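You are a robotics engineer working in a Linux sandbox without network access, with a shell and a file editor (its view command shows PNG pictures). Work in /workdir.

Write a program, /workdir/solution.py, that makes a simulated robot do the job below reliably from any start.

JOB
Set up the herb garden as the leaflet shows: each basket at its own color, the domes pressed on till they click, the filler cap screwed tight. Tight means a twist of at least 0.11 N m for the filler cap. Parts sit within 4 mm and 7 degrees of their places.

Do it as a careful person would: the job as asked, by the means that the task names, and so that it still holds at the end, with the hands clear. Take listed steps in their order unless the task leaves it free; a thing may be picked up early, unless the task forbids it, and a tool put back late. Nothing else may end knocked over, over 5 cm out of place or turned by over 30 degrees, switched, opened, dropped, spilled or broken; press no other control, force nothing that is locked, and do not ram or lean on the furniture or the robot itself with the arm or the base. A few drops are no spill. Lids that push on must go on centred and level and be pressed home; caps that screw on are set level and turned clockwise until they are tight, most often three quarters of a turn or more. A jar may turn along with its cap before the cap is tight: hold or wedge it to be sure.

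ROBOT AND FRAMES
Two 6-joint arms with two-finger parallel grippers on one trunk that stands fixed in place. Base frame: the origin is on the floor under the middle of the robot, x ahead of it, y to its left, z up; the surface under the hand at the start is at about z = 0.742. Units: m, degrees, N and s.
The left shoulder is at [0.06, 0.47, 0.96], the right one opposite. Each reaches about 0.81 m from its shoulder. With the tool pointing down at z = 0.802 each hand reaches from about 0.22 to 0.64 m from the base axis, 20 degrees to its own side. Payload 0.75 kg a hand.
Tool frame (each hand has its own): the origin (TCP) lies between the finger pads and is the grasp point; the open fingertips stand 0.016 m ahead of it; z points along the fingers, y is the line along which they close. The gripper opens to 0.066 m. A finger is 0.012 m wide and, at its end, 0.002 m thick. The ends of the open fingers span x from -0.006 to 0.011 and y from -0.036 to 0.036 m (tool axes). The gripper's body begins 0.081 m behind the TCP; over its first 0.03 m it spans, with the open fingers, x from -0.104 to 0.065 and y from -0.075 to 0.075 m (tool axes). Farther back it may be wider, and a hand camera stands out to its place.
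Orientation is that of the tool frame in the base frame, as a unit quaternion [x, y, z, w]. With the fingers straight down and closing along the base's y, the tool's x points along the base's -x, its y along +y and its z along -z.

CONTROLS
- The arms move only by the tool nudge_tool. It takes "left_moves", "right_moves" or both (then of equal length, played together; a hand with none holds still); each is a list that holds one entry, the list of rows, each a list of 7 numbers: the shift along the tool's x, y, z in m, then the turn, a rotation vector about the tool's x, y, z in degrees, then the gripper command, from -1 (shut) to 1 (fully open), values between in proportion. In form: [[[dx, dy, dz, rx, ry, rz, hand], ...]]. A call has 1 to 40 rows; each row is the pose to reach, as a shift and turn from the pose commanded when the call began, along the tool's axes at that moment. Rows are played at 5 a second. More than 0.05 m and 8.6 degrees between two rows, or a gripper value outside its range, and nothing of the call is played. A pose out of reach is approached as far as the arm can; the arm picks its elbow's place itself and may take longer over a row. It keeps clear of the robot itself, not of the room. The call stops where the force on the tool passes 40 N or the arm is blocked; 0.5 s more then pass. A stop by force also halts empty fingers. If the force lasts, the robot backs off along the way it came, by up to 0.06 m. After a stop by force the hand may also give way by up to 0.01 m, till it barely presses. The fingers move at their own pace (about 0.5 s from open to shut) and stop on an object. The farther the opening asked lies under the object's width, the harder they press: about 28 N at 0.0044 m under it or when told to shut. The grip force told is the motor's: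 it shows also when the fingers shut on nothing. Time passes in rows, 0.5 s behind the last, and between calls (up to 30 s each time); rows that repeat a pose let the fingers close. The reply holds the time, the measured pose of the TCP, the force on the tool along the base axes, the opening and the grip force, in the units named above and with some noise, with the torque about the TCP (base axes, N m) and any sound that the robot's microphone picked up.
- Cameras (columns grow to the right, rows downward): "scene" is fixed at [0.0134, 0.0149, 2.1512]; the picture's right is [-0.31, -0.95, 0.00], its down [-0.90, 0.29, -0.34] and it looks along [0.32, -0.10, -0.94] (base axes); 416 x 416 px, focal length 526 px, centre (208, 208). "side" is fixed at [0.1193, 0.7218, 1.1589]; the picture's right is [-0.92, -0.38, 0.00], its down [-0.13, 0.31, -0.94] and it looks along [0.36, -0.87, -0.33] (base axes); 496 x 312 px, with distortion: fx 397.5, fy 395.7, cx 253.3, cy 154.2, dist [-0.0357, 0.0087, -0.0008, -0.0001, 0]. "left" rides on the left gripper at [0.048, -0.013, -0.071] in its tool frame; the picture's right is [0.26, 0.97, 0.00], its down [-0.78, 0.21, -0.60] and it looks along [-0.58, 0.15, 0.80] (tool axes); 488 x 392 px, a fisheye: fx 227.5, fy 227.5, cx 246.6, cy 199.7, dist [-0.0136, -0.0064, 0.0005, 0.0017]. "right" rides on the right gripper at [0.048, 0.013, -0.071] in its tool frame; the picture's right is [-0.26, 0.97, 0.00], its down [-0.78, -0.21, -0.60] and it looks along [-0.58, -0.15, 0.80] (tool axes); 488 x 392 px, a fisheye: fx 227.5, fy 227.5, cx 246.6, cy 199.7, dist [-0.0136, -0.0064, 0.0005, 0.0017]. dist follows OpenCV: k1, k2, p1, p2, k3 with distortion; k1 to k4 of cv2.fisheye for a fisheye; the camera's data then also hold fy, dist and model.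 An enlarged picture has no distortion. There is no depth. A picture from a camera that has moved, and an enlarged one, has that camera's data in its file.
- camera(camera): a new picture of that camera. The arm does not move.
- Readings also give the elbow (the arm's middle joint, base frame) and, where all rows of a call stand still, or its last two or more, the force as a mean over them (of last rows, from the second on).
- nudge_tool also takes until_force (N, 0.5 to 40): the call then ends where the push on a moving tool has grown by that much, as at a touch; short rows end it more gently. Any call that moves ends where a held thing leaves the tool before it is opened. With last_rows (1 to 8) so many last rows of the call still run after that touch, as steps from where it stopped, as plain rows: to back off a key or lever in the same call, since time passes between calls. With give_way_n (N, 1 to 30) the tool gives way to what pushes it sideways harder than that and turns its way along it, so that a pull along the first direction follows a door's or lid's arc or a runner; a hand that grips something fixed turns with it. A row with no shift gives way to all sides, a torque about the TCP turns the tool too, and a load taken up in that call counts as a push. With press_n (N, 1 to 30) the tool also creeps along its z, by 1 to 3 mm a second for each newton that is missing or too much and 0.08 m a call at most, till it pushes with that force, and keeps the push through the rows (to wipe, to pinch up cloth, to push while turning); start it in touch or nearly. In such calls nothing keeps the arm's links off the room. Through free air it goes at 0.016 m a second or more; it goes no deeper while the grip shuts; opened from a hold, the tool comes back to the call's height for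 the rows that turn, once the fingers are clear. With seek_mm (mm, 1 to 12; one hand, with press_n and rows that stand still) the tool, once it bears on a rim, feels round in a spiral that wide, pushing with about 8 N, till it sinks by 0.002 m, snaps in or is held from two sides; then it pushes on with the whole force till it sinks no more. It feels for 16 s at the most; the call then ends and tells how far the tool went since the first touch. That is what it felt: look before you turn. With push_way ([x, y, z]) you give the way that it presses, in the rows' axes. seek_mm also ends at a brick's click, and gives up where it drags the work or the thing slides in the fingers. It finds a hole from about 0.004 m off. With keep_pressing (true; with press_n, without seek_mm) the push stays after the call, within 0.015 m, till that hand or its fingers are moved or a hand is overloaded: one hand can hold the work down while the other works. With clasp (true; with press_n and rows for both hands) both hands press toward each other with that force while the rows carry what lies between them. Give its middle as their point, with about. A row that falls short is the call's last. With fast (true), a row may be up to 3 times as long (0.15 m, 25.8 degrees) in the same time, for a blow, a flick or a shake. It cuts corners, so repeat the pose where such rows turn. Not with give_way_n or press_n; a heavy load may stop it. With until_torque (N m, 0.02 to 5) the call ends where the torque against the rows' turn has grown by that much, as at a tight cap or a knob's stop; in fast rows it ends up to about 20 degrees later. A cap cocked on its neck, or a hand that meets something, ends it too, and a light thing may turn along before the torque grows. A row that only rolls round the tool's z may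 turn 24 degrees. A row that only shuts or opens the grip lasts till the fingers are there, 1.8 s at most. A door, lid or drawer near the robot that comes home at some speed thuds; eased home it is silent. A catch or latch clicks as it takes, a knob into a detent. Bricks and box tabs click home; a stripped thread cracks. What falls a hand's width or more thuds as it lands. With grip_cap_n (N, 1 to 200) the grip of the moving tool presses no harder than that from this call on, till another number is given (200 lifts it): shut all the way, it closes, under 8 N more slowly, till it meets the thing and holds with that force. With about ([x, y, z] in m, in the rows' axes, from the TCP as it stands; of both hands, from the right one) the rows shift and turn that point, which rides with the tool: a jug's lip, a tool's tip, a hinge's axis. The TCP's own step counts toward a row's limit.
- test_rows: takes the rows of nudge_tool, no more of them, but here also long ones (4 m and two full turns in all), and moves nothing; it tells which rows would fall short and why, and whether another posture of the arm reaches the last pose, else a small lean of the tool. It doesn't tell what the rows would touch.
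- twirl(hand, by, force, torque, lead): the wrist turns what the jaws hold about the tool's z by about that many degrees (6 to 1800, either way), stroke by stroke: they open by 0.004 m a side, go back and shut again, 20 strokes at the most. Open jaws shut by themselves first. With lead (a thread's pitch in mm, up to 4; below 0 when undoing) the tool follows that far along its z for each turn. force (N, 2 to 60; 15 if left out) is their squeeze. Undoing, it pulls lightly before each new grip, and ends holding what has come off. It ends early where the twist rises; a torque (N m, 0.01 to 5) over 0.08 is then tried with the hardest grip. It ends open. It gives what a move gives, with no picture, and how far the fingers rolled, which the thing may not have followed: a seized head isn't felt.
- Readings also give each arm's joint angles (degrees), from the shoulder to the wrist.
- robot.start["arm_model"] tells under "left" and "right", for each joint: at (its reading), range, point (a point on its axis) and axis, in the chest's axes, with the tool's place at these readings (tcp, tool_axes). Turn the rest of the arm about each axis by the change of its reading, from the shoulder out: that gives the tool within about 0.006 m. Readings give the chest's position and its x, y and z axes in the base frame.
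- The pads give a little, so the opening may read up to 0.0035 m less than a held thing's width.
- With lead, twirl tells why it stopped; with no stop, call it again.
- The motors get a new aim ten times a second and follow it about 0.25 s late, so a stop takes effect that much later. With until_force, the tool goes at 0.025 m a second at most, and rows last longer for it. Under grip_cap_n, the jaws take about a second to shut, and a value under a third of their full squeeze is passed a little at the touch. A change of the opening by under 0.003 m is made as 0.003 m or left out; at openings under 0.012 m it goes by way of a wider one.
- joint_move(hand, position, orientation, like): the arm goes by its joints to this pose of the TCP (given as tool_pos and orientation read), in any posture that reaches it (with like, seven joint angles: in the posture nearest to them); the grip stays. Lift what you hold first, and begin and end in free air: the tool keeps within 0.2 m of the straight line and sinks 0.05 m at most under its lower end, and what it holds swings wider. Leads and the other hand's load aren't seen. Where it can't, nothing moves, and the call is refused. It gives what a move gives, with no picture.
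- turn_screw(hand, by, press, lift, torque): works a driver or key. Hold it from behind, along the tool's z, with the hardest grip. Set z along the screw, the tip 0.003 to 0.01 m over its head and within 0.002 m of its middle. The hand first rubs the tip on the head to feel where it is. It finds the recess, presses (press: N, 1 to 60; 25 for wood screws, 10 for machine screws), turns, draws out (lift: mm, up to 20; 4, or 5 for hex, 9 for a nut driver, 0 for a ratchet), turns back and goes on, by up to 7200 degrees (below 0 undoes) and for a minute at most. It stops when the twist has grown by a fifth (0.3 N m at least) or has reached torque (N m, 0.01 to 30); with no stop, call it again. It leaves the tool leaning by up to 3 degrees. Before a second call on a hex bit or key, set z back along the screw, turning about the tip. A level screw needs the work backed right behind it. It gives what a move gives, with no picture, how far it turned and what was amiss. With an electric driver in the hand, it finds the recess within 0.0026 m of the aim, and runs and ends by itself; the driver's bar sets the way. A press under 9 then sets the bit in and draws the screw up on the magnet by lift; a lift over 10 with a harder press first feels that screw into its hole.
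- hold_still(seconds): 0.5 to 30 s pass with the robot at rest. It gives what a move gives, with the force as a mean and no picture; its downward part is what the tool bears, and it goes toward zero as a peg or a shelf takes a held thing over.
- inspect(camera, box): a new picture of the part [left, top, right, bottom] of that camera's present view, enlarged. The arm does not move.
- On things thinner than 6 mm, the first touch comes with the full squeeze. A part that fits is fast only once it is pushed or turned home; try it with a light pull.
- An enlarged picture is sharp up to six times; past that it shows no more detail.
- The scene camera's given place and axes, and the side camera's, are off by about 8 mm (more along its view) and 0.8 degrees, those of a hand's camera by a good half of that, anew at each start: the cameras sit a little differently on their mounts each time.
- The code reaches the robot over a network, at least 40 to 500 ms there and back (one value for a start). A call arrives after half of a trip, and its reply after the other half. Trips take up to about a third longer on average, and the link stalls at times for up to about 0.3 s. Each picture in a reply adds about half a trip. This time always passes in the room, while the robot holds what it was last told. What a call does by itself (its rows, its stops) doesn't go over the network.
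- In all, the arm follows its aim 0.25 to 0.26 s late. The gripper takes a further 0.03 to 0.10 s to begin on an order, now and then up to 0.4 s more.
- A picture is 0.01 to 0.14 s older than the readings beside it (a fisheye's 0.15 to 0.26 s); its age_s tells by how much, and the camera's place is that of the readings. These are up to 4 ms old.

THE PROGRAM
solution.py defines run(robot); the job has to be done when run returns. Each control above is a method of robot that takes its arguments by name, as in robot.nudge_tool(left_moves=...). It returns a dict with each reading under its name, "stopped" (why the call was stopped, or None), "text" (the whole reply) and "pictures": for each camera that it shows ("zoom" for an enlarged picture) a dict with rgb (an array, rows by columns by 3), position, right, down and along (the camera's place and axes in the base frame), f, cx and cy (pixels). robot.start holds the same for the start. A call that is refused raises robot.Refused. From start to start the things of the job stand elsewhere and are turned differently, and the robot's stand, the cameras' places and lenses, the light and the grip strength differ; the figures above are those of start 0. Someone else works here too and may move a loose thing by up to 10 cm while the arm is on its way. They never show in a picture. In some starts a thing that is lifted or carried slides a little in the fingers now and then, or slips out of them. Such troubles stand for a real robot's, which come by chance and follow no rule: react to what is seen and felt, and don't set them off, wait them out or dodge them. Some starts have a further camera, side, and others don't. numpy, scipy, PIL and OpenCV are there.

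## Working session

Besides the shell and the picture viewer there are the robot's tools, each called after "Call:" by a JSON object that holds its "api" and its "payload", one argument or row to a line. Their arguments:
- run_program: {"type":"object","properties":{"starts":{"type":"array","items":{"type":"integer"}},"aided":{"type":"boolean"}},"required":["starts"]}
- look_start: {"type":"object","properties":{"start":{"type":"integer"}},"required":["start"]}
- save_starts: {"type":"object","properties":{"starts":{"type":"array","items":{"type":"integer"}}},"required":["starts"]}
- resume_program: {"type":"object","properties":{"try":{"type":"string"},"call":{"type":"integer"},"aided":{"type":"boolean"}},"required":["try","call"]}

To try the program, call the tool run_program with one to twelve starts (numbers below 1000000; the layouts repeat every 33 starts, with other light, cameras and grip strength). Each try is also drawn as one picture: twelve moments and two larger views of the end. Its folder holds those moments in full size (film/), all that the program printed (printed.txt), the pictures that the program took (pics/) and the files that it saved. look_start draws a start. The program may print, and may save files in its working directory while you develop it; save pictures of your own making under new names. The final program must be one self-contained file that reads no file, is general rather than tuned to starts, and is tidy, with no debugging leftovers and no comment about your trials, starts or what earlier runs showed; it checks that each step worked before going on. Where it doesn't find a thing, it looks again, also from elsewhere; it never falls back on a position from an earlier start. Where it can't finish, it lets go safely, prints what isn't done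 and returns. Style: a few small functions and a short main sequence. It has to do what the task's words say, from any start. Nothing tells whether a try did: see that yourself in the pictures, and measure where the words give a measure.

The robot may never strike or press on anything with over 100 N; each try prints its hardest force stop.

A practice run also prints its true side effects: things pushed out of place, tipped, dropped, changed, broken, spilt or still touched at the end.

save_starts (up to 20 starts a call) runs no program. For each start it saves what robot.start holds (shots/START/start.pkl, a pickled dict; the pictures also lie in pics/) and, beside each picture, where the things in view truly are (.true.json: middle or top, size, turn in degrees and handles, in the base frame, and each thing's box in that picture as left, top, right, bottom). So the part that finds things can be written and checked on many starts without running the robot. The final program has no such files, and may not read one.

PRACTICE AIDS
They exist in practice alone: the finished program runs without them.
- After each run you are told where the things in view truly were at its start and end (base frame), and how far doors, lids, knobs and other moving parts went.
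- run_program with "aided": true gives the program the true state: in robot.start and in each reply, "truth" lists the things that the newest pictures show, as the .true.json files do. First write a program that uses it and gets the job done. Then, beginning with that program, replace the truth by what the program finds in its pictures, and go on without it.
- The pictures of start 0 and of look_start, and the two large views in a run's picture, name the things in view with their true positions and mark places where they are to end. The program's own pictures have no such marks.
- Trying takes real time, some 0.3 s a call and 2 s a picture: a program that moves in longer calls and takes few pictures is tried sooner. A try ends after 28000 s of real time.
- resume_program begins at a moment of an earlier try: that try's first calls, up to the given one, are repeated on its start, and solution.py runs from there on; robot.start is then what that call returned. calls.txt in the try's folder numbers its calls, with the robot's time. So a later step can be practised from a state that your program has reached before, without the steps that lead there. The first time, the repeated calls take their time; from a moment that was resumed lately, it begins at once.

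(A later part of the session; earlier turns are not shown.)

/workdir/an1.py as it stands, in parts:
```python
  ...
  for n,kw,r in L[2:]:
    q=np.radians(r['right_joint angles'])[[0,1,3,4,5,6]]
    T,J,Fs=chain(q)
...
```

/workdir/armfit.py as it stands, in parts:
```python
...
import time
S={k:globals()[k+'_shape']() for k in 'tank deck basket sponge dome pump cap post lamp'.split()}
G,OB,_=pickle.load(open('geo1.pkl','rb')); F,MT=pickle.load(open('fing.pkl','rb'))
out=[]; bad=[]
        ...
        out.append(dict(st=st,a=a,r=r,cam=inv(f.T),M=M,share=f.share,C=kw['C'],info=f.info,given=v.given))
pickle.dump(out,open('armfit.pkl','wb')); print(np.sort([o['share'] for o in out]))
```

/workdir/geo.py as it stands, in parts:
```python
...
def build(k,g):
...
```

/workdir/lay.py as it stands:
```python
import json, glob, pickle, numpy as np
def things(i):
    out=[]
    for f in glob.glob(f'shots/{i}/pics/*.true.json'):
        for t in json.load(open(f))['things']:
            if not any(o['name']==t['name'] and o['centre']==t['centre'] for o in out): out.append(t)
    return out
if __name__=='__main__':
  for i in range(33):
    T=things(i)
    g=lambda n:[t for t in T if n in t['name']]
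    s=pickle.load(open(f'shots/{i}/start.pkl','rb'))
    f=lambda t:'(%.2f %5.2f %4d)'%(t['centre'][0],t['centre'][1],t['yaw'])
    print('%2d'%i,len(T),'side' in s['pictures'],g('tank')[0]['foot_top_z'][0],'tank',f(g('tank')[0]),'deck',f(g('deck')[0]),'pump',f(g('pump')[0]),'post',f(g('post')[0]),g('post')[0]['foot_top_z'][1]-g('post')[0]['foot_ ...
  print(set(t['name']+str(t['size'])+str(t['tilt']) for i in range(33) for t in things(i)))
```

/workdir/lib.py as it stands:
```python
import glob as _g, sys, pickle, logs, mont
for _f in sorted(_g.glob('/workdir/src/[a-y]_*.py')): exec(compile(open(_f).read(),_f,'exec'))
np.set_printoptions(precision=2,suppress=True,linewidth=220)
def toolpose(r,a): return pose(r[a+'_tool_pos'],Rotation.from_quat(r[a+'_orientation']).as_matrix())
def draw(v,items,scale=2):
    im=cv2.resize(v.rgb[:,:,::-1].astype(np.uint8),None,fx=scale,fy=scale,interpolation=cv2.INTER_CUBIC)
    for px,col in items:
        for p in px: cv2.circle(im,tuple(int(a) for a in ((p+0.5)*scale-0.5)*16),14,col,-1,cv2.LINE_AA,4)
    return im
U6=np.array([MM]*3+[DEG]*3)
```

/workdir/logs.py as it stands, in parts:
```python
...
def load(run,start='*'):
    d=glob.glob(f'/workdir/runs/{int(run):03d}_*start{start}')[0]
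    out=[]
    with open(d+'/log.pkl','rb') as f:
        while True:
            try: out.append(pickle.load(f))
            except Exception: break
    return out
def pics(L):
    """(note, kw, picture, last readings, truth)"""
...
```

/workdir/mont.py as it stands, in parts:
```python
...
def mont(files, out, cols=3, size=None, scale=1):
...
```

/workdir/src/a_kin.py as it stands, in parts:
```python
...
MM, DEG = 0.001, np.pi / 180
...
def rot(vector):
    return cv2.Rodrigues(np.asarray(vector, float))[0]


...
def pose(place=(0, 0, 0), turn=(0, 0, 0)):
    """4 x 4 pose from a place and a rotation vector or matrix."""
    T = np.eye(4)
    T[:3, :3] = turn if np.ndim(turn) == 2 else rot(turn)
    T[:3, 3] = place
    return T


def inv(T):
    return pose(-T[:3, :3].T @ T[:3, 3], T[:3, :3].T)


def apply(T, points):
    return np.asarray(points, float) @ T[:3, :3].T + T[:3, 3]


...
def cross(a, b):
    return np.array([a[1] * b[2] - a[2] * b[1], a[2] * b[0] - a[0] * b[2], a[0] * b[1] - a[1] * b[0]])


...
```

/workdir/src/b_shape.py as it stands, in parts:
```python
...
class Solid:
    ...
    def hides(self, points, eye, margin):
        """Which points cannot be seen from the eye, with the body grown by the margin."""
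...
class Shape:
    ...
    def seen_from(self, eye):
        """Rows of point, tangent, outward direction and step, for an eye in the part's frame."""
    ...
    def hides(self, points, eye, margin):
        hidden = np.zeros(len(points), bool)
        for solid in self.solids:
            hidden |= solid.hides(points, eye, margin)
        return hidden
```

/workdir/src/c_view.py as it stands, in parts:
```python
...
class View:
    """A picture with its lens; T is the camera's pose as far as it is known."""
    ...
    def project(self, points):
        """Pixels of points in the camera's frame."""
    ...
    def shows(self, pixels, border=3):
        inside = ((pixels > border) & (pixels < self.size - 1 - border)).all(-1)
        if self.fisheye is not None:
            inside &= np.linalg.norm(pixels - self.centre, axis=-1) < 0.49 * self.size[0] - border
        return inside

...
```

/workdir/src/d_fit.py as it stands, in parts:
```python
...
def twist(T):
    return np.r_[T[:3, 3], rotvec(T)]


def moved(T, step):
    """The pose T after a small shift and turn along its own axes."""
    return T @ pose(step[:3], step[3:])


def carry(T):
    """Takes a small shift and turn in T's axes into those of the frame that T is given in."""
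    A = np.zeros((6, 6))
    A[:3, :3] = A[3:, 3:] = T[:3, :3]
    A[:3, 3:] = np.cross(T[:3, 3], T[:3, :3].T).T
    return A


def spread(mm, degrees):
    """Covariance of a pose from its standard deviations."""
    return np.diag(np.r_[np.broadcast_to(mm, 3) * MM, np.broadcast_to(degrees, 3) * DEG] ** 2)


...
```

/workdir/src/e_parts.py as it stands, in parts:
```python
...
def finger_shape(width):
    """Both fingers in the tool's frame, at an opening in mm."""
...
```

```bash
cd /workdir && python3 lay.py | cut -c1-330 | head -70
```

```text
 0 16 True 0.742 tank (0.50 -0.16  -95) deck (0.38  0.16  -94) pump (0.31 -0.26 -159) post (0.31 -0.47 -102) False lamp (0.49 -0.52   79) cap (0.37 -0.42   23)
 1 16 True 0.747 tank (0.47  0.01  -90) deck (0.29  0.25  -92) pump (0.59 -0.20  111) post (0.34 -0.36  -95) False lamp (0.56 -0.36   19) cap (0.43 -0.23  -62)
 2 16 True 0.734 tank (0.46 -0.04  -81) deck (0.24  0.21  -79) pump (0.58 -0.12 -170) post (0.40 -0.43  -61) False lamp (0.67 -0.32    5) cap (0.43 -0.34  113)
 3 16 True 0.737 tank (0.47 -0.03   94) deck (0.28  0.18  -79) pump (0.45 -0.25  -60) post (0.36 -0.46  -84) False lamp (0.67 -0.35  -56) cap (0.49 -0.37 -167)
 4 16 True 0.746 tank (0.52 -0.12  -95) deck (0.37  0.15  -92) pump (0.29 -0.53 -135) post (0.36 -0.47  -95) False lamp (0.58 -0.41  -86) cap (0.45 -0.40  -76)
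 5 16 True 0.748 tank (0.48 -0.03  -92) deck (0.34  0.24  -96) pump (0.42 -0.25 -100) post (0.30 -0.42  -85) False lamp (0.65 -0.35 -128) cap (0.46 -0.31 -150)
 6 16 True 0.748 tank (0.43 -0.13  -94) deck (0.28  0.17  -90) pump (0.23 -0.29   71) post (0.33 -0.53 -101) False lamp (0.61 -0.48  163) cap (0.36 -0.38   63)
 7 16 True 0.745 tank (0.44 -0.02  -93) deck (0.28  0.25  -87) pump (0.56 -0.01  132) post (0.37 -0.36  -87) False lamp (0.62 -0.28  -80) cap (0.46 -0.29 -107)
 8 16 True 0.737 tank (0.55  0.01   76) deck (0.38  0.37  -88) pump (0.30 -0.40   30) post (0.34 -0.34  -97) False lamp (0.58 -0.31  -97) cap (0.48 -0.22 -178)
 9 16 True 0.747 tank (0.49 -0.25 -100) deck (0.36  0.05 -102) pump (0.64 -0.30    8) post (0.30 -0.62  -79) False lamp (0.56 -0.60  150) cap (0.41 -0.50  -91)
10 16 True 0.745 tank (0.41 -0.15 -102) deck (0.30  0.15 -100) pump (0.36 -0.50  177) post (0.23 -0.50 -125) False lamp (0.56 -0.52  143) cap (0.34 -0.39   65)
11 16 True 0.744 tank (0.55  0.12  -79) deck (0.28  0.30  -86) pump (0.39 -0.09  -74) post (0.38 -0.36  -57) False lamp (0.65 -0.28  162) cap (0.50 -0.15   95)
12 16 True 0.738 tank (0.45 -0.13  -94) deck (0.30  0.15  -96) pump (0.33 -0.06 -167) post (0.32 -0.46  -86) False lamp (0.56 -0.47  -95) cap (0.43 -0.34   93)
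13 16 True 0.743 tank (0.47 -0.15  -98) deck (0.36  0.14 -104) pump (0.34 -0.34  -39) post (0.26 -0.47 -104) False lamp (0.49 -0.50   20) cap (0.33 -0.25  -14)
14 16 True 0.741 tank (0.45 -0.12   78) deck (0.30  0.13   88) pump (0.26 -0.57  163) post (0.29 -0.48  -93) False lamp (0.56 -0.53 -122) cap (0.43 -0.42   22)
15 16 True 0.742 tank (0.49  0.07  -77) deck (0.27  0.29  -79) pump (0.47 -0.15   99) post (0.42 -0.33  -78) False lamp (0.63 -0.20  -82) cap (0.52 -0.21   49)
16 16 True 0.737 tank (0.51 -0.18  -92) deck (0.36  0.06  -98) pump (0.53 -0.39   83) post (0.39 -0.59  -93) False lamp (0.64 -0.52    8) cap (0.47 -0.41 -105)
17 16 True 0.742 tank (0.47 -0.10  -95) deck (0.30  0.16  -93) pump (0.45 -0.29 -103) post (0.31 -0.44 -107) False lamp (0.61 -0.45   87) cap (0.34 -0.24   10)
18 16 True 0.743 tank (0.56 -0.16  -87) deck (0.35  0.09  -87) pump (0.42 -0.59   61) post (0.45 -0.51  -90) False lamp (0.63 -0.49   82) cap (0.49 -0.40 -105)
19 16 True 0.736 tank (0.48 -0.13  -83) deck (0.28  0.24  -98) pump (0.40 -0.55   40) post (0.25 -0.52  -99) False lamp (0.51 -0.47  -90) cap (0.38 -0.41   83)
20 16 True 0.731 tank (0.46  0.03  -82) deck (0.25  0.22  -74) pump (0.46 -0.19  -64) post (0.37 -0.39  -88) False lamp (0.66 -0.30  -73) cap (0.54 -0.26 -104)
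21 16 True 0.738 tank (0.53 -0.06  -89) deck (0.36  0.25  -85) pump (0.29 -0.46 -173) post (0.38 -0.41  -86) False lamp (0.58 -0.39  -88) cap (0.39 -0.23 -138)
22 16 True 0.737 tank (0.46 -0.06  -84) deck (0.28  0.19  -84) pump (0.41 -0.26  -52) post (0.33 -0.47 -102) False lamp (0.59 -0.38  174) cap (0.41 -0.33   16)
23 16 True 0.742 tank (0.45 -0.08  -82) deck (0.25  0.11  -79) pump (0.35 -0.52  154) post (0.37 -0.46  -82) False lamp (0.60 -0.40 -169) cap (0.41 -0.38   44)
24 16 True 0.731 tank (0.45 -0.11  -91) deck (0.31  0.24   92) pump (0.41 -0.55  104) post (0.29 -0.53 -113) False lamp (0.57 -0.46  121) cap (0.41 -0.48    5)
25 16 True 0.749 tank (0.49 -0.02 -111) deck (0.29  0.26   93) pump (0.41 -0.23  126) post (0.36 -0.44  -68) False lamp (0.54 -0.37  -93) cap (0.42 -0.33  -80)
26 16 True 0.733 tank (0.45 -0.07  -80) deck (0.24  0.14  -78) pump (0.49 -0.26   20) post (0.39 -0.50  -92) False lamp (0.67 -0.41 -148) cap (0.47 -0.38  -83)
27 16 True 0.736 tank (0.47 -0.07  -79) deck (0.24  0.16  -85) pump (0.58 -0.08  176) post (0.46 -0.50  -69) False lamp (0.61 -0.39  -81) cap (0.48 -0.38  148)
28 16 True 0.732 tank (0.51 -0.07  115) deck (0.24  0.15  -80) pump (0.38 -0.34  154) post (0.44 -0.49  -63) False lamp (0.63 -0.37  121) cap (0.48 -0.39  -70)
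29 16 True 0.732 tank (0.47  0.03  -90) deck (0.32  0.29  -95) pump (0.39 -0.30   14) post (0.30 -0.38  -97) False lamp (0.52 -0.29  -87) cap (0.32 -0.23 -176)
30 16 True 0.74 tank (0.49 -0.04  -71) deck (0.24  0.24  -82) pump (0.40 -0.25   13) post (0.38 -0.42  -81) False lamp (0.55 -0.33  -94) cap (0.43 -0.33  -81)
31 16 True 0.73 tank (0.44 -0.14  -93) deck (0.30  0.13  -93) pump (0.42 -0.34 -123) post (0.26 -0.49  -87) False lamp (0.52 -0.47  -93) cap (0.35 -0.38  162)
32 16 True 0.736 tank (0.52  0.03  -81) deck (0.30  0.29  -78) pump (0.56 -0.17   82) post (0.54 -0.38  -85) False lamp (0.73 -0.24 -102) cap (0.48 -0.33   -4)
{'herb garden tank[0.3, 0.135, 0.066]0', 'yellow pod basket[0.042, 0.04, 0.05]0', 'garden pump[0.04, 0.03, 0.046]0', 'peat sponge[0.024, 0.024, 0.056]0', 'grow lamp[0.22, 0.117, 0.031]1', 'purple pod basket[0.042, 0.04, 0.05]0', 'green pod basket[0.042, 0.04, 0.05]0', 'filler cap[0.033, 0.033, 0.017]0', 'blue pod basket[0.042, 0
```

```bash
cd /workdir && cat > /tmp/a.py <<'E'
from lib import *
L=logs.load(6,0); P=logs.pics(L)
ims=[p['rgb'][:,:,::-1] for n,kw,p,r,t in P if n=='part' and kw['name']=='leaflet' and kw['cam']=='scene']
ims+=[P[0][2]['rgb'][:,:,::-1]]
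ims+=[p['rgb'][:,:,::-1] for n,kw,p,r,t in P if n=='view'][3::11]
mont.mont([np.ascontiguousarray(i) for i in ims],'v/a.png',3)
E
PYTHONPATH=. python3 /tmp/a.py; cat start0/pics/000_scene.json | head -50; cat shots/0/pics/*scene*.true.json | python3 -c "import json,sys; d=json.load(sys.stdin); print({k:v for k,v in d.items() if k!='things'}); [print(t) for t in d['things'][:4]]"
```

```text
{"position": [0.0134, 0.0149, 2.1512], "right": [-0.3093, -0.951, 0.0], "down": [-0.8955, 0.2913, -0.3364], "along": [0.3199, -0.1041, -0.9417], "f": 526.1, "cx": 208.0, "cy": 208.0, "age_s": 0.114}{'time_s': 0.0}
{'name': 'herb garden tank', 'centre': [0.5, -0.164, 0.775], 'size': [0.3, 0.135, 0.066], 'yaw': -95.0, 'tilt': 0, 'foot_top_z': [0.742, 0.808], 'box': [163, 171, 277, 237]}
{'name': 'garden pump', 'centre': [0.311, -0.258, 0.765], 'size': [0.04, 0.03, 0.046], 'yaw': -159.0, 'tilt': 0, 'foot_top_z': [0.742, 0.788], 'box': [265, 245, 283, 264]}
{'name': 'herb garden deck', 'centre': [0.38, 0.162, 0.758], 'size': [0.3, 0.11, 0.031], 'yaw': -94.0, 'tilt': 0, 'foot_top_z': [0.742, 0.773], 'box': [61, 248, 177, 305]}
{'name': 'green pod basket', 'centre': [0.219, -0.346, 0.767], 'size': [0.042, 0.04, 0.05], 'yaw': -82.0, 'tilt': 0, 'foot_top_z': [0.742, 0.792], 'box': [310, 266, 326, 282]}Traceback (most recent call last):
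  File "/tmp/a.py", line 1, in <module>
    from lib import *
  File "/workdir/lib.py", line 1, in <module>
    import glob as _g, sys, pickle, logs, mont
  File "/workdir/mont.py", line 1, in <module>
    import sys, cv2, numpy as np
ModuleNotFoundError: No module named 'cv2'
```

View /workdir/v/a.png

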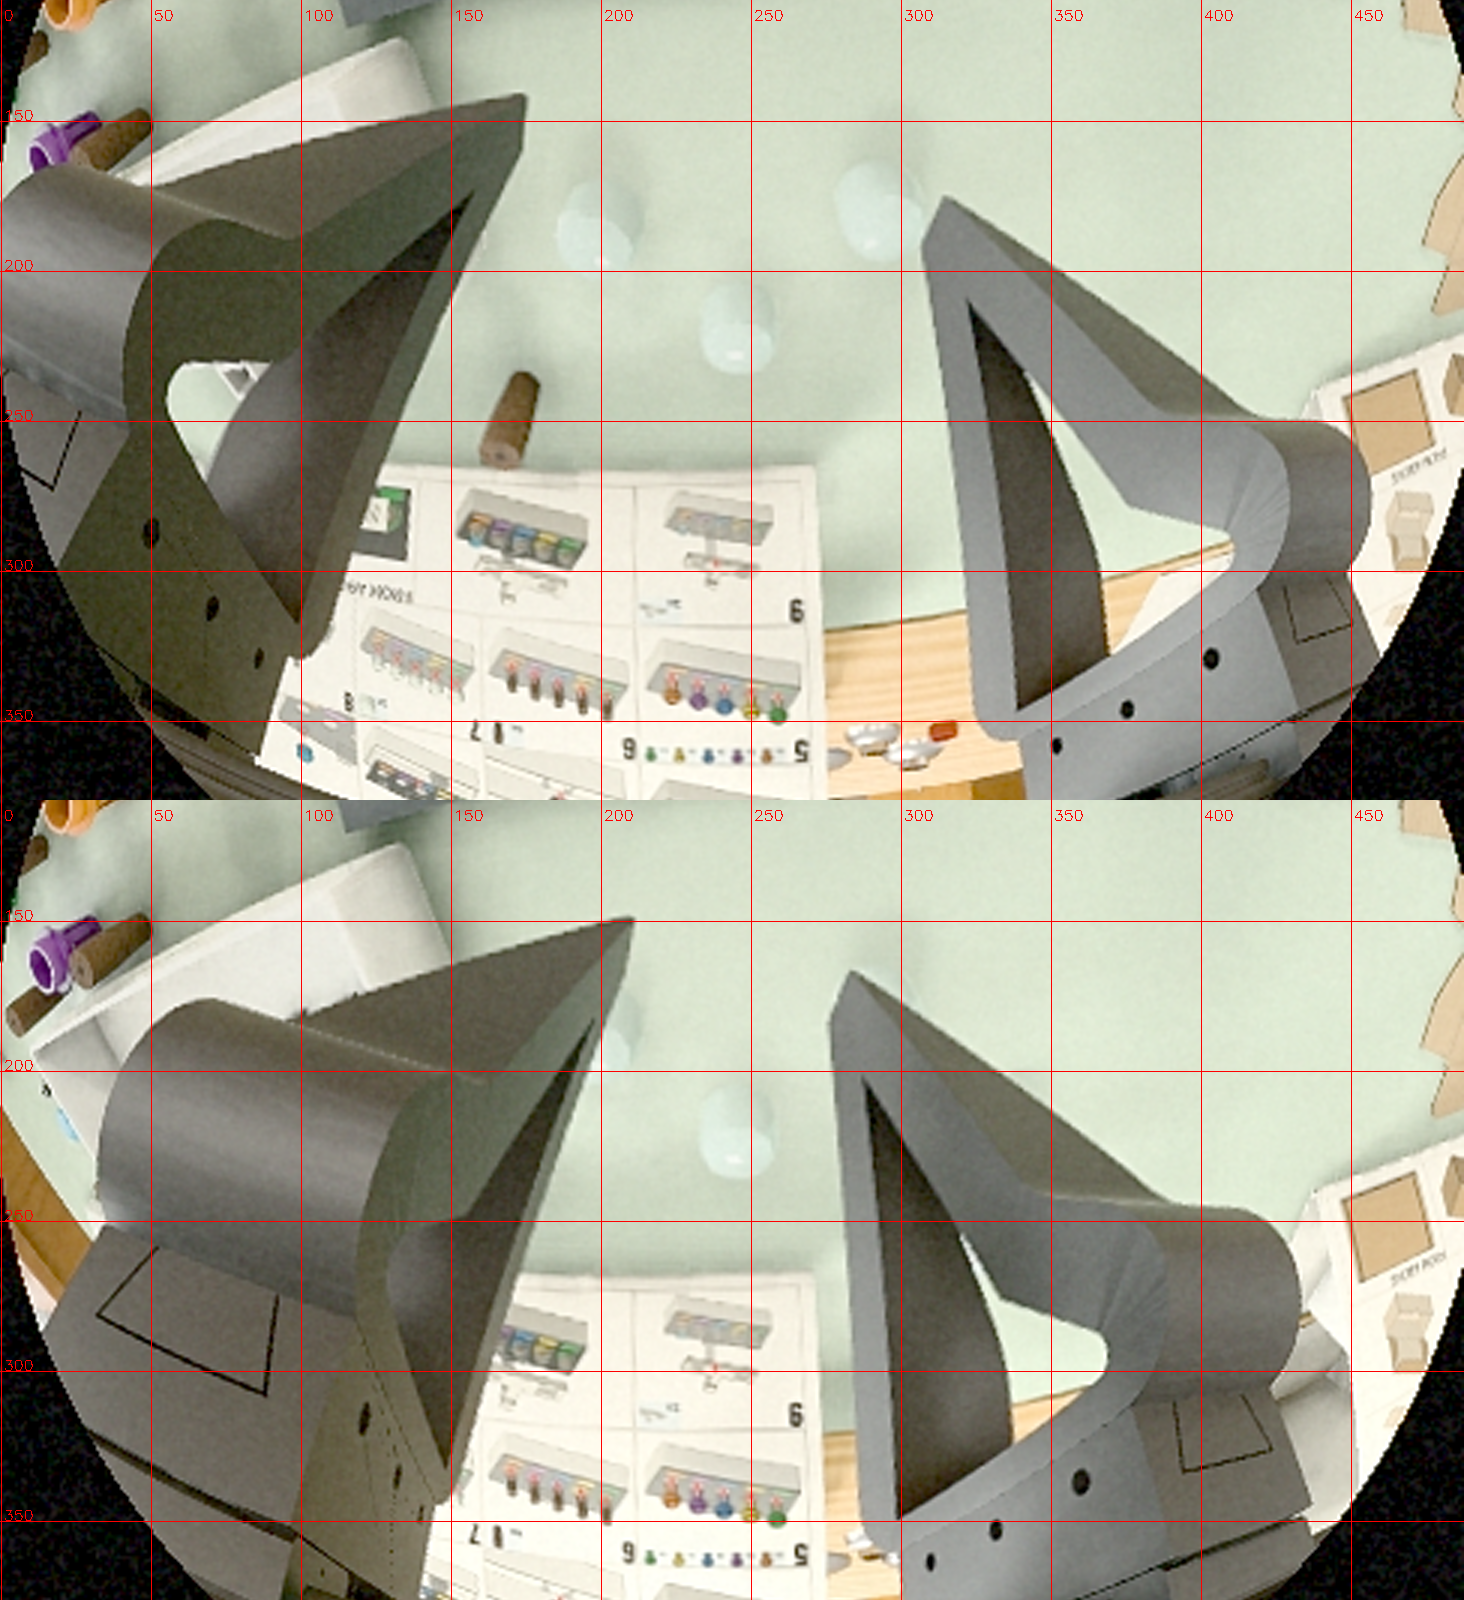

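```bash
cd /workdir && cp /tmp/a.py t.py && python3 t.py
```

```text
(no output)
```

View /workdir/v/a.png

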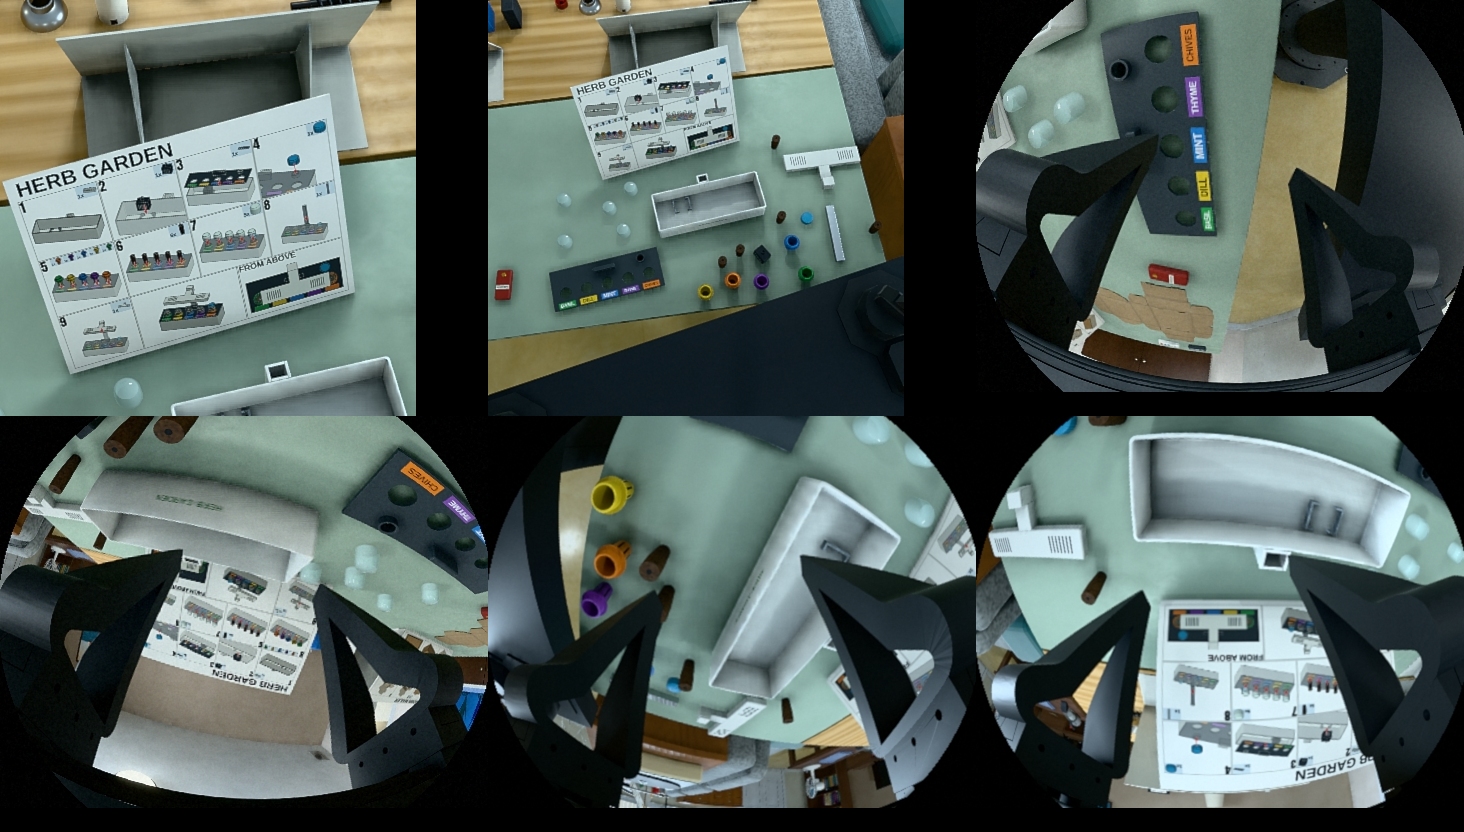

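```bash
cd /workdir && cat > src/f_chain.py <<'E'


# ---------------------------------------------------------------- arm geometry

AXES = np.array([Z, Y, Y, X, Y, X])
LINKS = np.array([(0, 0, 0), (0, 0, 0), (0.06, 0, 0.3), (0.2, 0, 0), (0.1, 0, 0), (0, 0, 0)])
HAND, FOLD = 0.1997, np.array([0, 0, np.pi / 2, 0, 0, 0])
LOWEST, HIGHEST = np.radians([(-175, -104, 2, -175, -105, -175), (175, 70, 178, 175, 126, 175)])


def chain(q):
    """Frames of the six links and of the tool, from the shoulder."""
    frames, T = [], np.eye(4)
    for axis, link, angle in zip(AXES, LINKS, q - FOLD):
        T = T @ pose(link, axis * angle)
        frames.append(T)
    return np.array(frames + [T @ pose(HAND * X, Y * np.pi / 2)])


def jacobian(frames):
    """Shift of the TCP and turn of the tool, in base axes, for each joint."""
    axes = np.einsum('nij,nj->ni', frames[:6, :3, :3], AXES)
    return np.vstack([np.cross(axes, frames[6, :3, 3] - frames[:6, :3, 3]).T, axes.T])
E
cat > armfit2.py <<'E'
from lib import *
import time
S={k:globals()[k+'_shape']() for k in 'tank deck basket sponge dome pump cap post lamp'.split()}
G,OB,_=pickle.load(open('geo1.pkl','rb')); F,MT=pickle.load(open('fing.pkl','rb'))
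def joints(r,a):
    q=np.radians(r[a+'_joint angles'])[[0,1,3,4,5,6]]
    return q*([-1,1,1,-1,1,-1] if a=='left' else 1)
out=[]
for st in (0,5,8,2):
  objs=[(k,T@pose((0,0,0.008),X*np.pi/2) if k=='post' else T) for k,T in OB[st] if k!='dome' and not(st==5 and k=='tank')]
  P=logs.pics(logs.load(6,st))
  for a in ('left','right'):
    D=[]
    for n,kw,p,r,t in P:
        if n!='view' or kw['arm']!=a: continue
        v=View(p); M=MT[st,a]; Tt=toolpose(r,a); fs=finger_shape(65.9)
        def edges_at(A,v=v,M=M):
            out=[]; eye=inv(A)[:3,3]
            for k,T in objs:
                e=apply(inv(T),eye); E=S[k].seen_from(e); E=E[~S[k].hides(E[:,:3],e,-0.15*MM)]
                E[:,:3]=apply(T,E[:,:3]); E[:,3:6]=E[:,3:6]@T[:3,:3].T; E[:,6:9]=E[:,6:9]@T[:3,:3].T; out.append(E)
            E=np.vstack(out); E=E[v.shows(v.project(apply(A,E[:,:3])))&(np.linalg.norm(E[:,:3]-eye,axis=1)<0.45)]
            return E[~fs.hides(apply(M@A,E[:,:3]),M[:3,3],1*MM)]
        q=joints(r,a); J=jacobian(chain(q)); R=Tt[:3,:3]; J=np.vstack([R.T@J[:3],R.T@J[3:]])
        D.append(dict(st=st,a=a,r=r,v=v,ea=edges_at,M=M,Tt=Tt,q=q,J=J,C=kw['C'],share=0))
    def fit(d,x,cov):
        Tt=moved(d['Tt'],d['J']@x); C=carry(Tt)@(d['J']@cov@d['J'].T+spread(1.5,0.5))@carry(Tt).T
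        f=Fit(d['v'],d['ea'],inv(Tt@d['M']),C); f=Fit(d['v'],d['ea'],f.T,carry(Tt)@spread(3,1)@carry(Tt).T)
        if f.share>d['share']: d.update(share=f.share,cam=inv(f.T),info=f.info,e=twist(inv(d['Tt'])@inv(f.T)@inv(d['M'])))
    for d in D: fit(d,np.zeros(6),np.diag((np.array([1,1,1,2.5,2.5,3])*DEG)**2))
    s0=np.array([d['share'] for d in D])
    for it in range(2):
        g=sorted(D,key=lambda d:-d['share'])[:5+10*it]; W=np.tile(1/(U6*[2,2,2,.6,.6,.6]),len(g))
        x=np.linalg.lstsq(np.vstack([d['J'] for d in g])*W[:,None],np.concatenate([d['e'] for d in g])*W,rcond=None)[0]
        for d in D: fit(d,x,np.eye(6)*(0.5*DEG)**2)
    s=np.array([d['share'] for d in D]); print(st,a,x/DEG,'first-shot ok',(s0>s-0.04).mean().round(2),'min share',s.min().round(2),'res',np.std([(d['e']-d['J']@x)/U6 for d in D],0))
    out+=[{k:v for k,v in d.items() if k not in('v','ea')} for d in D]
pickle.dump(out,open('armfit.pkl','wb'))
E
time python3 armfit2.py
```

```text
0 left [-2.37 -1.36  2.43  2.45 -4.97 -3.4 ] first-shot ok 0.59 min share 0.86 res [2.18 1.63 1.62 0.43 0.25 0.25]
0 right [ 0.44 -0.04  0.03 -0.9  -0.13 -2.78] first-shot ok 1.0 min share 0.82 res [0.29 0.3  0.33 0.08 0.1  0.09]
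5 left [ 1.09 -0.28  0.21 -2.09  0.58  0.59] first-shot ok 0.95 min share 0.68 res [0.71 1.08 0.54 0.15 0.14 0.07]
5 right [ 1.11 -0.27  0.58 -1.96 -1.67  2.06] first-shot ok 1.0 min share 0.71 res [0.55 0.61 0.51 0.17 0.14 0.07]
8 left [ 1.39 -0.11 -0.04 -3.26  0.69  6.59] first-shot ok 1.0 min share 0.79 res [0.84 0.96 0.39 0.14 0.22 0.1 ]
8 right [-0.96  0.9  -1.67  0.92  2.77 -2.69] first-shot ok 1.0 min share 0.76 res [1.42 0.71 0.38 0.24 0.13 0.13]
2 left [ 0.37  2.14 -1.98  2.28  2.15 -2.13] first-shot ok 0.73 min share 0.71 res [3.09 2.38 5.44 0.23 0.13 0.13]
2 right [ 0.61 -0.33  0.39 -0.79 -0.77  2.77] first-shot ok 1.0 min share 0.69 res [0.49 0.31 0.33 0.09 0.16 0.08]
real	0m54.850s
user	1m47.203s
sys	0m0.586s
```

```bash
cd /workdir && cat > armfit3.py <<'E'
from lib import *
O=pickle.load(open('armfit.pkl','rb'))
MASS=[(1,.79,(0.02,0,0.2)),(2,.32,(.105,0,0)),(3,.41,(.05,0,0)),(4,.12,(.046,0,.01)),(5,.65,(.11,0,0.01))]
def grav(q):
    F=chain(q); t=np.zeros(6)
    for l,m,c in MASS:
        p=apply(F[l],c)
        for j in range(l+1): t[j]+=(F[j,:3,:3]@AXES[j])@np.cross(p-F[j,:3,3],-9.81*m*Z)
    return t
def ik(T):
    w=T[:3,3]-0.1997*T[:3,2]; q0=np.arctan2(w[1],w[0]); r=np.hypot(w[0],w[1]); d=np.linalg.norm(w); a=np.hypot(.06,.3); b=.3
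    al=np.arccos((a*a+d*d-b*b)/(2*a*d)); be=np.arccos((a*a+b*b-d*d)/(2*a*b)); k=np.arctan2(.06,.3)
    q1=np.pi/2-np.arctan2(w[2],r)-al-k; q2=np.pi-be+k
    R=(rot(Z*q0)@rot(Y*(q1+q2-np.pi/2))).T@T[:3,:3]@rot(-Y*np.pi/2)
    return np.array([q0,q1,q2,np.arctan2(R[1,0],-R[2,0]),np.arccos(R[0,0]),np.arctan2(R[0,1],R[0,2])])
for d in O:
    d['S']=pose((0.06,0.47 if d['a']=='left' else -0.47,0.96)); d['q']=ik(inv(d['S'])@d['Tt']); d['qc']=ik(inv(d['S'])@d['C']); d['g']=grav(d['q'])
terms={'off':(6,3*DEG),'base':(6,np.r_[[2*MM]*3,[.3*DEG]*3]),'tool':(6,np.r_[[1*MM]*3,[.3*DEG]*3]),'sag':(6,np.array([1e-6,.2,.3,2,2,2])*DEG),'gain':(6,.02),'lash':(6,.4*DEG),'dir':(6,.4*DEG),'ecc':(12,.7*DEG),'len':(6,2*MM)}
def model(d,p):
    q=d['q']+p['off']
    if 'sag' in p: q=q+p['sag']*d['g']
    if 'gain' in p: q=q+p['gain']*(d['q']-d['qm'])
    if 'lash' in p: q=q+p['lash']*np.tanh(d['g']/0.05)
    if 'dir' in p: q=q+p['dir']*np.tanh((d['qc']-d['q']-d['dm'])/(.1*DEG))
    if 'ecc' in p: q=q+p['ecc'][:6]*np.sin(d['q'])+p['ecc'][6:]*np.cos(d['q'])
    F=chain(q); T=F[6].copy()
    if 'len' in p: T[:3,3]+=F[1,:3,:3]@p['len'][:3]+F[2,:3,:3]@p['len'][3:]
    return moved(moved(d['S'],p.get('base',np.zeros(6)))@T,p.get('tool',np.zeros(6)))
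for names in [x.split(',') for x in sys.argv[1:]]:
  print(names)
  for st in (0,5,8,2):
    for a in ('left','right'):
        D=[d for d in O if d['st']==st and d['a']==a]
        for d in D: d['qm']=np.mean([e['q'] for e in D],0); d['dm']=np.mean([e['qc']-e['q'] for e in D],0)
        def un(x):
            p={};i=0
            for n in names: p[n]=x[i:i+terms[n][0]]*terms[n][1]; i+=terms[n][0]
            return p
        def res(x): p=un(x); return np.array([twist(inv(model(d,p))@d['cam']@inv(d['M']))/U6 for d in D])
        s=least_squares(lambda x:np.r_[(res(x)/[.4,.4,.4,.1,.1,.1]).ravel(),x],np.zeros(sum(terms[n][0] for n in names)),loss='soft_l1',f_scale=2)
        p=un(s.x); k=names[-1]
        print(st,a[0],'%5.0f'%s.cost,1.48*np.median(abs(res(s.x)),0),p['off']/DEG,p[k]/(U6 if k in('base','tool') else MM if k=='len' else .01 if k=='gain' else DEG))
E
export OMP_NUM_THREADS=1 OPENBLAS_NUM_THREADS=1; time python3 armfit3.py off off,base off,sag off,gain off,tool off,lash
```

```text
['off']
0 l   664 [3.79 1.96 2.03 0.56 0.39 0.22] [-2.36 -1.39  2.62  2.89 -5.47 -3.71] [-2.36 -1.39  2.62  2.89 -5.47 -3.71]
0 r    60 [0.36 0.41 0.35 0.19 0.08 0.08] [ 0.42 -0.06  0.05 -0.89 -0.15 -2.79] [ 0.42 -0.06  0.05 -0.89 -0.15 -2.79]
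5 l   145 [0.5  0.69 0.52 0.15 0.18 0.07] [ 1.07 -0.28  0.24 -2.11  0.56  0.57] [ 1.07 -0.28  0.24 -2.11  0.56  0.57]
5 r   119 [0.55 0.37 0.31 0.26 0.21 0.09] [ 1.1  -0.26  0.6  -2.02 -1.66  2.08] [ 1.1  -0.26  0.6  -2.02 -1.66  2.08]
8 l   158 [0.99 0.51 0.27 0.15 0.27 0.12] [ 1.38 -0.02 -0.16 -3.19  0.86  6.51] [ 1.38 -0.02 -0.16 -3.19  0.86  6.51]
8 r   264 [2.06 0.91 0.44 0.18 0.33 0.13] [-0.92  0.93 -1.71  0.83  2.86 -2.6 ] [-0.92  0.93 -1.71  0.83  2.86 -2.6 ]
2 l  1231 [8.35 2.16 2.09 0.35 0.14 0.08] [ 0.4   2.23 -2.07  2.34  2.2  -2.1 ] [ 0.4   2.23 -2.07  2.34  2.2  -2.1 ]
2 r    63 [0.53 0.27 0.36 0.1  0.18 0.08] [ 0.62 -0.32  0.37 -0.81 -0.76  2.78] [ 0.62 -0.32  0.37 -0.81 -0.76  2.78]
['off', 'base']
0 l    98 [0.34 0.48 0.27 0.1  0.12 0.13] [-1.22  0.88 -0.19  2.54 -4.66 -2.42] [-14.99   1.95   0.4   -0.39  -0.4   -0.01]
0 r    31 [0.3  0.16 0.17 0.07 0.07 0.07] [ 0.14 -0.12  0.04 -0.7  -0.17 -3.12] [-1.3   1.55  0.35 -0.21 -0.02  0.  ]
5 l    60 [0.39 0.24 0.36 0.11 0.13 0.08] [ 0.56 -0.02  0.33 -1.84  0.58 -0.01] [ 3.36  2.17  0.2  -0.37 -0.02  0.01]
5 r    70 [0.45 0.28 0.49 0.08 0.16 0.04] [ 0.67  0.28  0.33 -1.79 -1.69  1.62] [-3.55  1.2   0.24  0.16 -0.36  0.01]
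8 l    94 [0.2  0.26 0.33 0.14 0.19 0.1 ] [ 1.04  0.41 -0.06 -3.3   0.73  6.22] [ 1.87  2.63  0.28 -0.18 -0.44  0.01]
8 r    34 [0.37 0.25 0.12 0.08 0.08 0.03] [-0.38 -0.44  0.14  0.83  2.16 -1.99] [ 7.85  0.74  1.57 -0.42  0.22 -0.  ]
2 l   746 [4.12 3.67 1.54 0.16 0.15 0.1 ] [-0.08 -0.49  0.35  2.27  2.41 -2.49] [ 10.22  -8.67 -10.49   0.06   0.1   -0.  ]
2 r    38 [0.29 0.21 0.16 0.06 0.14 0.06] [ 0.32 -0.07 -0.15 -0.79 -0.62  2.49] [-3.19  0.11  0.26 -0.06  0.08  0.  ]
['off', 'sag']
0 l   534 [2.16 1.56 1.3  0.58 0.31 0.21] [-2.38 -2.33  0.8   2.94 -5.1  -3.77] [ 0.    0.1   0.54  0.05 -1.37  0.59]
0 r    58 [0.37 0.43 0.24 0.2  0.07 0.08] [ 0.42 -0.22  0.05 -0.89 -0.16 -2.79] [0.   0.02 0.   0.11 0.09 0.11]
5 l   141 [0.36 0.61 0.51 0.14 0.15 0.08] [ 1.07 -0.27  0.32 -2.13  0.45  0.57] [ 0.   -0.   -0.03 -0.2   0.55 -0.1 ]
5 r   114 [0.53 0.35 0.36 0.25 0.2  0.07] [ 1.11 -0.44  0.82 -2.02 -1.62  2.09] [-0.    0.02 -0.05 -0.16 -0.24 -0.51]
8 l   138 [0.65 0.47 0.39 0.18 0.23 0.08] [ 1.38 -0.03 -1.19 -3.22  0.72  6.51] [-0.   -0.01  0.32 -0.5   0.39  0.12]
8 r   247 [1.7  0.99 0.49 0.2  0.36 0.15] [-0.91  1.34 -0.74  0.8   2.74 -2.6 ] [ 0.   -0.04 -0.29  0.41  0.98  1.  ]
2 l  1136 [7.82 1.89 2.   0.21 0.2  0.14] [ 0.48  2.65 -1.65  2.24  2.28 -1.91] [ 0.   -0.04 -0.17 -0.31 -0.76 -1.68]
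2 r    58 [0.45 0.28 0.25 0.09 0.18 0.07] [ 0.62 -0.51  0.13 -0.82 -0.79  2.79] [ 0.    0.03  0.07  0.17  0.15 -0.14]
['off', 'gain']
0 l   497 [1.32 1.07 0.9  0.67 0.4  0.26] [-2.39 -1.65  3.01  2.96 -5.56 -3.78] [-0.38  0.28 -1.02  0.26  0.    0.32]
0 r    56 [0.29 0.43 0.28 0.2  0.08 0.06] [ 0.42 -0.07  0.06 -0.89 -0.15 -2.79] [-0.09  0.04 -0.15 -0.29 -0.08 -0.11]
5 l   139 [0.4  0.69 0.57 0.14 0.15 0.1 ] [ 1.09 -0.28  0.23 -2.12  0.58  0.59] [ 0.43 -0.14 -0.15  0.16 -0.38  0.06]
5 r   112 [0.51 0.45 0.3  0.25 0.18 0.07] [ 1.1  -0.26  0.62 -2.02 -1.66  2.08] [ 0.31  0.18 -0.05  0.32 -0.04  0.08]
8 l   116 [0.48 0.43 0.42 0.19 0.23 0.07] [ 1.41 -0.11  0.03 -3.18  0.72  6.53] [ 0.37 -0.4  -0.54  0.65 -0.48  0.04]
8 r   187 [1.06 0.65 0.74 0.28 0.21 0.13] [-0.92  1.17 -2.19  0.89  3.15 -2.66] [-0.69  1.15  1.6  -1.22  0.74 -0.78]
2 l   799 [2.5  1.54 2.69 0.37 0.35 0.18] [-0.09  2.4  -1.93  2.03  1.55 -2.26] [-4.67 -1.34 -0.28  1.62  1.21 -0.47]
2 r    56 [0.42 0.3  0.29 0.09 0.17 0.07] [ 0.62 -0.35  0.42 -0.81 -0.8   2.79] [ 0.09 -0.08 -0.34 -0.08 -0.28  0.05]
['off', 'tool']
0 l   393 [1.03 1.62 0.8  0.4  0.12 0.26] [-2.21 -0.73  1.55  2.47 -4.6  -3.26] [ 2.51 -0.58 -2.17 -0.44 -0.66 -0.03]
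0 r    33 [0.27 0.24 0.29 0.09 0.06 0.1 ] [ 0.37 -0.08  0.13 -0.8  -0.23 -2.86] [-0.21  0.37 -0.19  0.16  0.04 -0.03]
5 l    90 [0.51 0.43 0.21 0.06 0.1  0.08] [ 0.89 -0.22  0.32 -1.85  0.61  0.24] [-1.11  0.92 -0.75  0.32 -0.08  0.  ]
5 r    86 [0.45 0.38 0.4  0.11 0.15 0.09] [ 1.02 -0.18  0.56 -1.85 -1.69  1.91] [ 0.17  0.32 -0.57  0.21 -0.13  0.02]
8 l   121 [0.56 0.56 0.42 0.11 0.19 0.12] [ 1.28  0.1  -0.28 -3.09  0.96  6.34] [ 0.18  0.85 -0.36  0.14 -0.15  0.04]
8 r   116 [0.69 0.91 1.07 0.13 0.09 0.04] [-0.92  0.83 -1.08  0.77  2.2  -2.5 ] [-2.07 -0.04 -2.17 -0.03  0.32 -0.02]
2 l   243 [1.42 0.71 1.51 0.17 0.14 0.11] [-0.35  0.78 -0.95  2.34  2.23 -2.75] [-6.11  5.7  10.57 -0.02  0.15 -0.02]
2 r    55 [0.31 0.24 0.39 0.06 0.16 0.08] [ 0.55 -0.26  0.25 -0.73 -0.68  2.66] [ 0.39  0.43  0.05  0.07 -0.05  0.02]
['off', 'lash']
0 l   664 [3.84 1.96 2.03 0.56 0.38 0.22] [-2.36 -1.36  2.58  2.89 -5.44 -3.71] [ 0.   -0.02  0.04 -0.01 -0.03  0.33]
0 r    60 [0.39 0.37 0.35 0.19 0.07 0.08] [ 0.43 -0.06  0.05 -0.89 -0.16 -2.79] [-0.   -0.    0.    0.01  0.03  0.07]
5 l   142 [0.49 0.51 0.52 0.15 0.16 0.08] [ 1.07 -0.27  0.24 -2.14  0.2   0.58] [ 0.   -0.    0.   -0.06  0.36 -0.08]
5 r   119 [0.56 0.33 0.31 0.26 0.19 0.07] [ 1.1  -0.25  0.59 -2.01 -1.67  2.08] [-0.   -0.    0.01 -0.01  0.01 -0.32]
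8 l   150 [1.02 0.36 0.26 0.17 0.28 0.09] [ 1.38 -0.03 -0.14 -3.21  0.72  6.51] [ 0.   -0.   -0.   -0.08  0.15  0.1 ]
8 r   262 [2.1  0.96 0.44 0.2  0.29 0.13] [-0.92  0.92 -1.71  0.82  2.54 -2.6 ] [ 0.    0.02 -0.03  0.05  0.35  0.58]
2 l  1155 [7.18 1.69 2.47 0.24 0.31 0.1 ] [ 0.45  2.22 -2.06  2.27  2.34 -2.03] [ 0.    0.04 -0.03 -0.13 -0.36 -0.63]
2 r    63 [0.53 0.26 0.36 0.09 0.17 0.08] [ 0.62 -0.31  0.36 -0.81 -0.77  2.78] [-0.   -0.01  0.01  0.01  0.01 -0.02]
real	0m16.904s
user	0m16.859s
sys	0m0.040s
```

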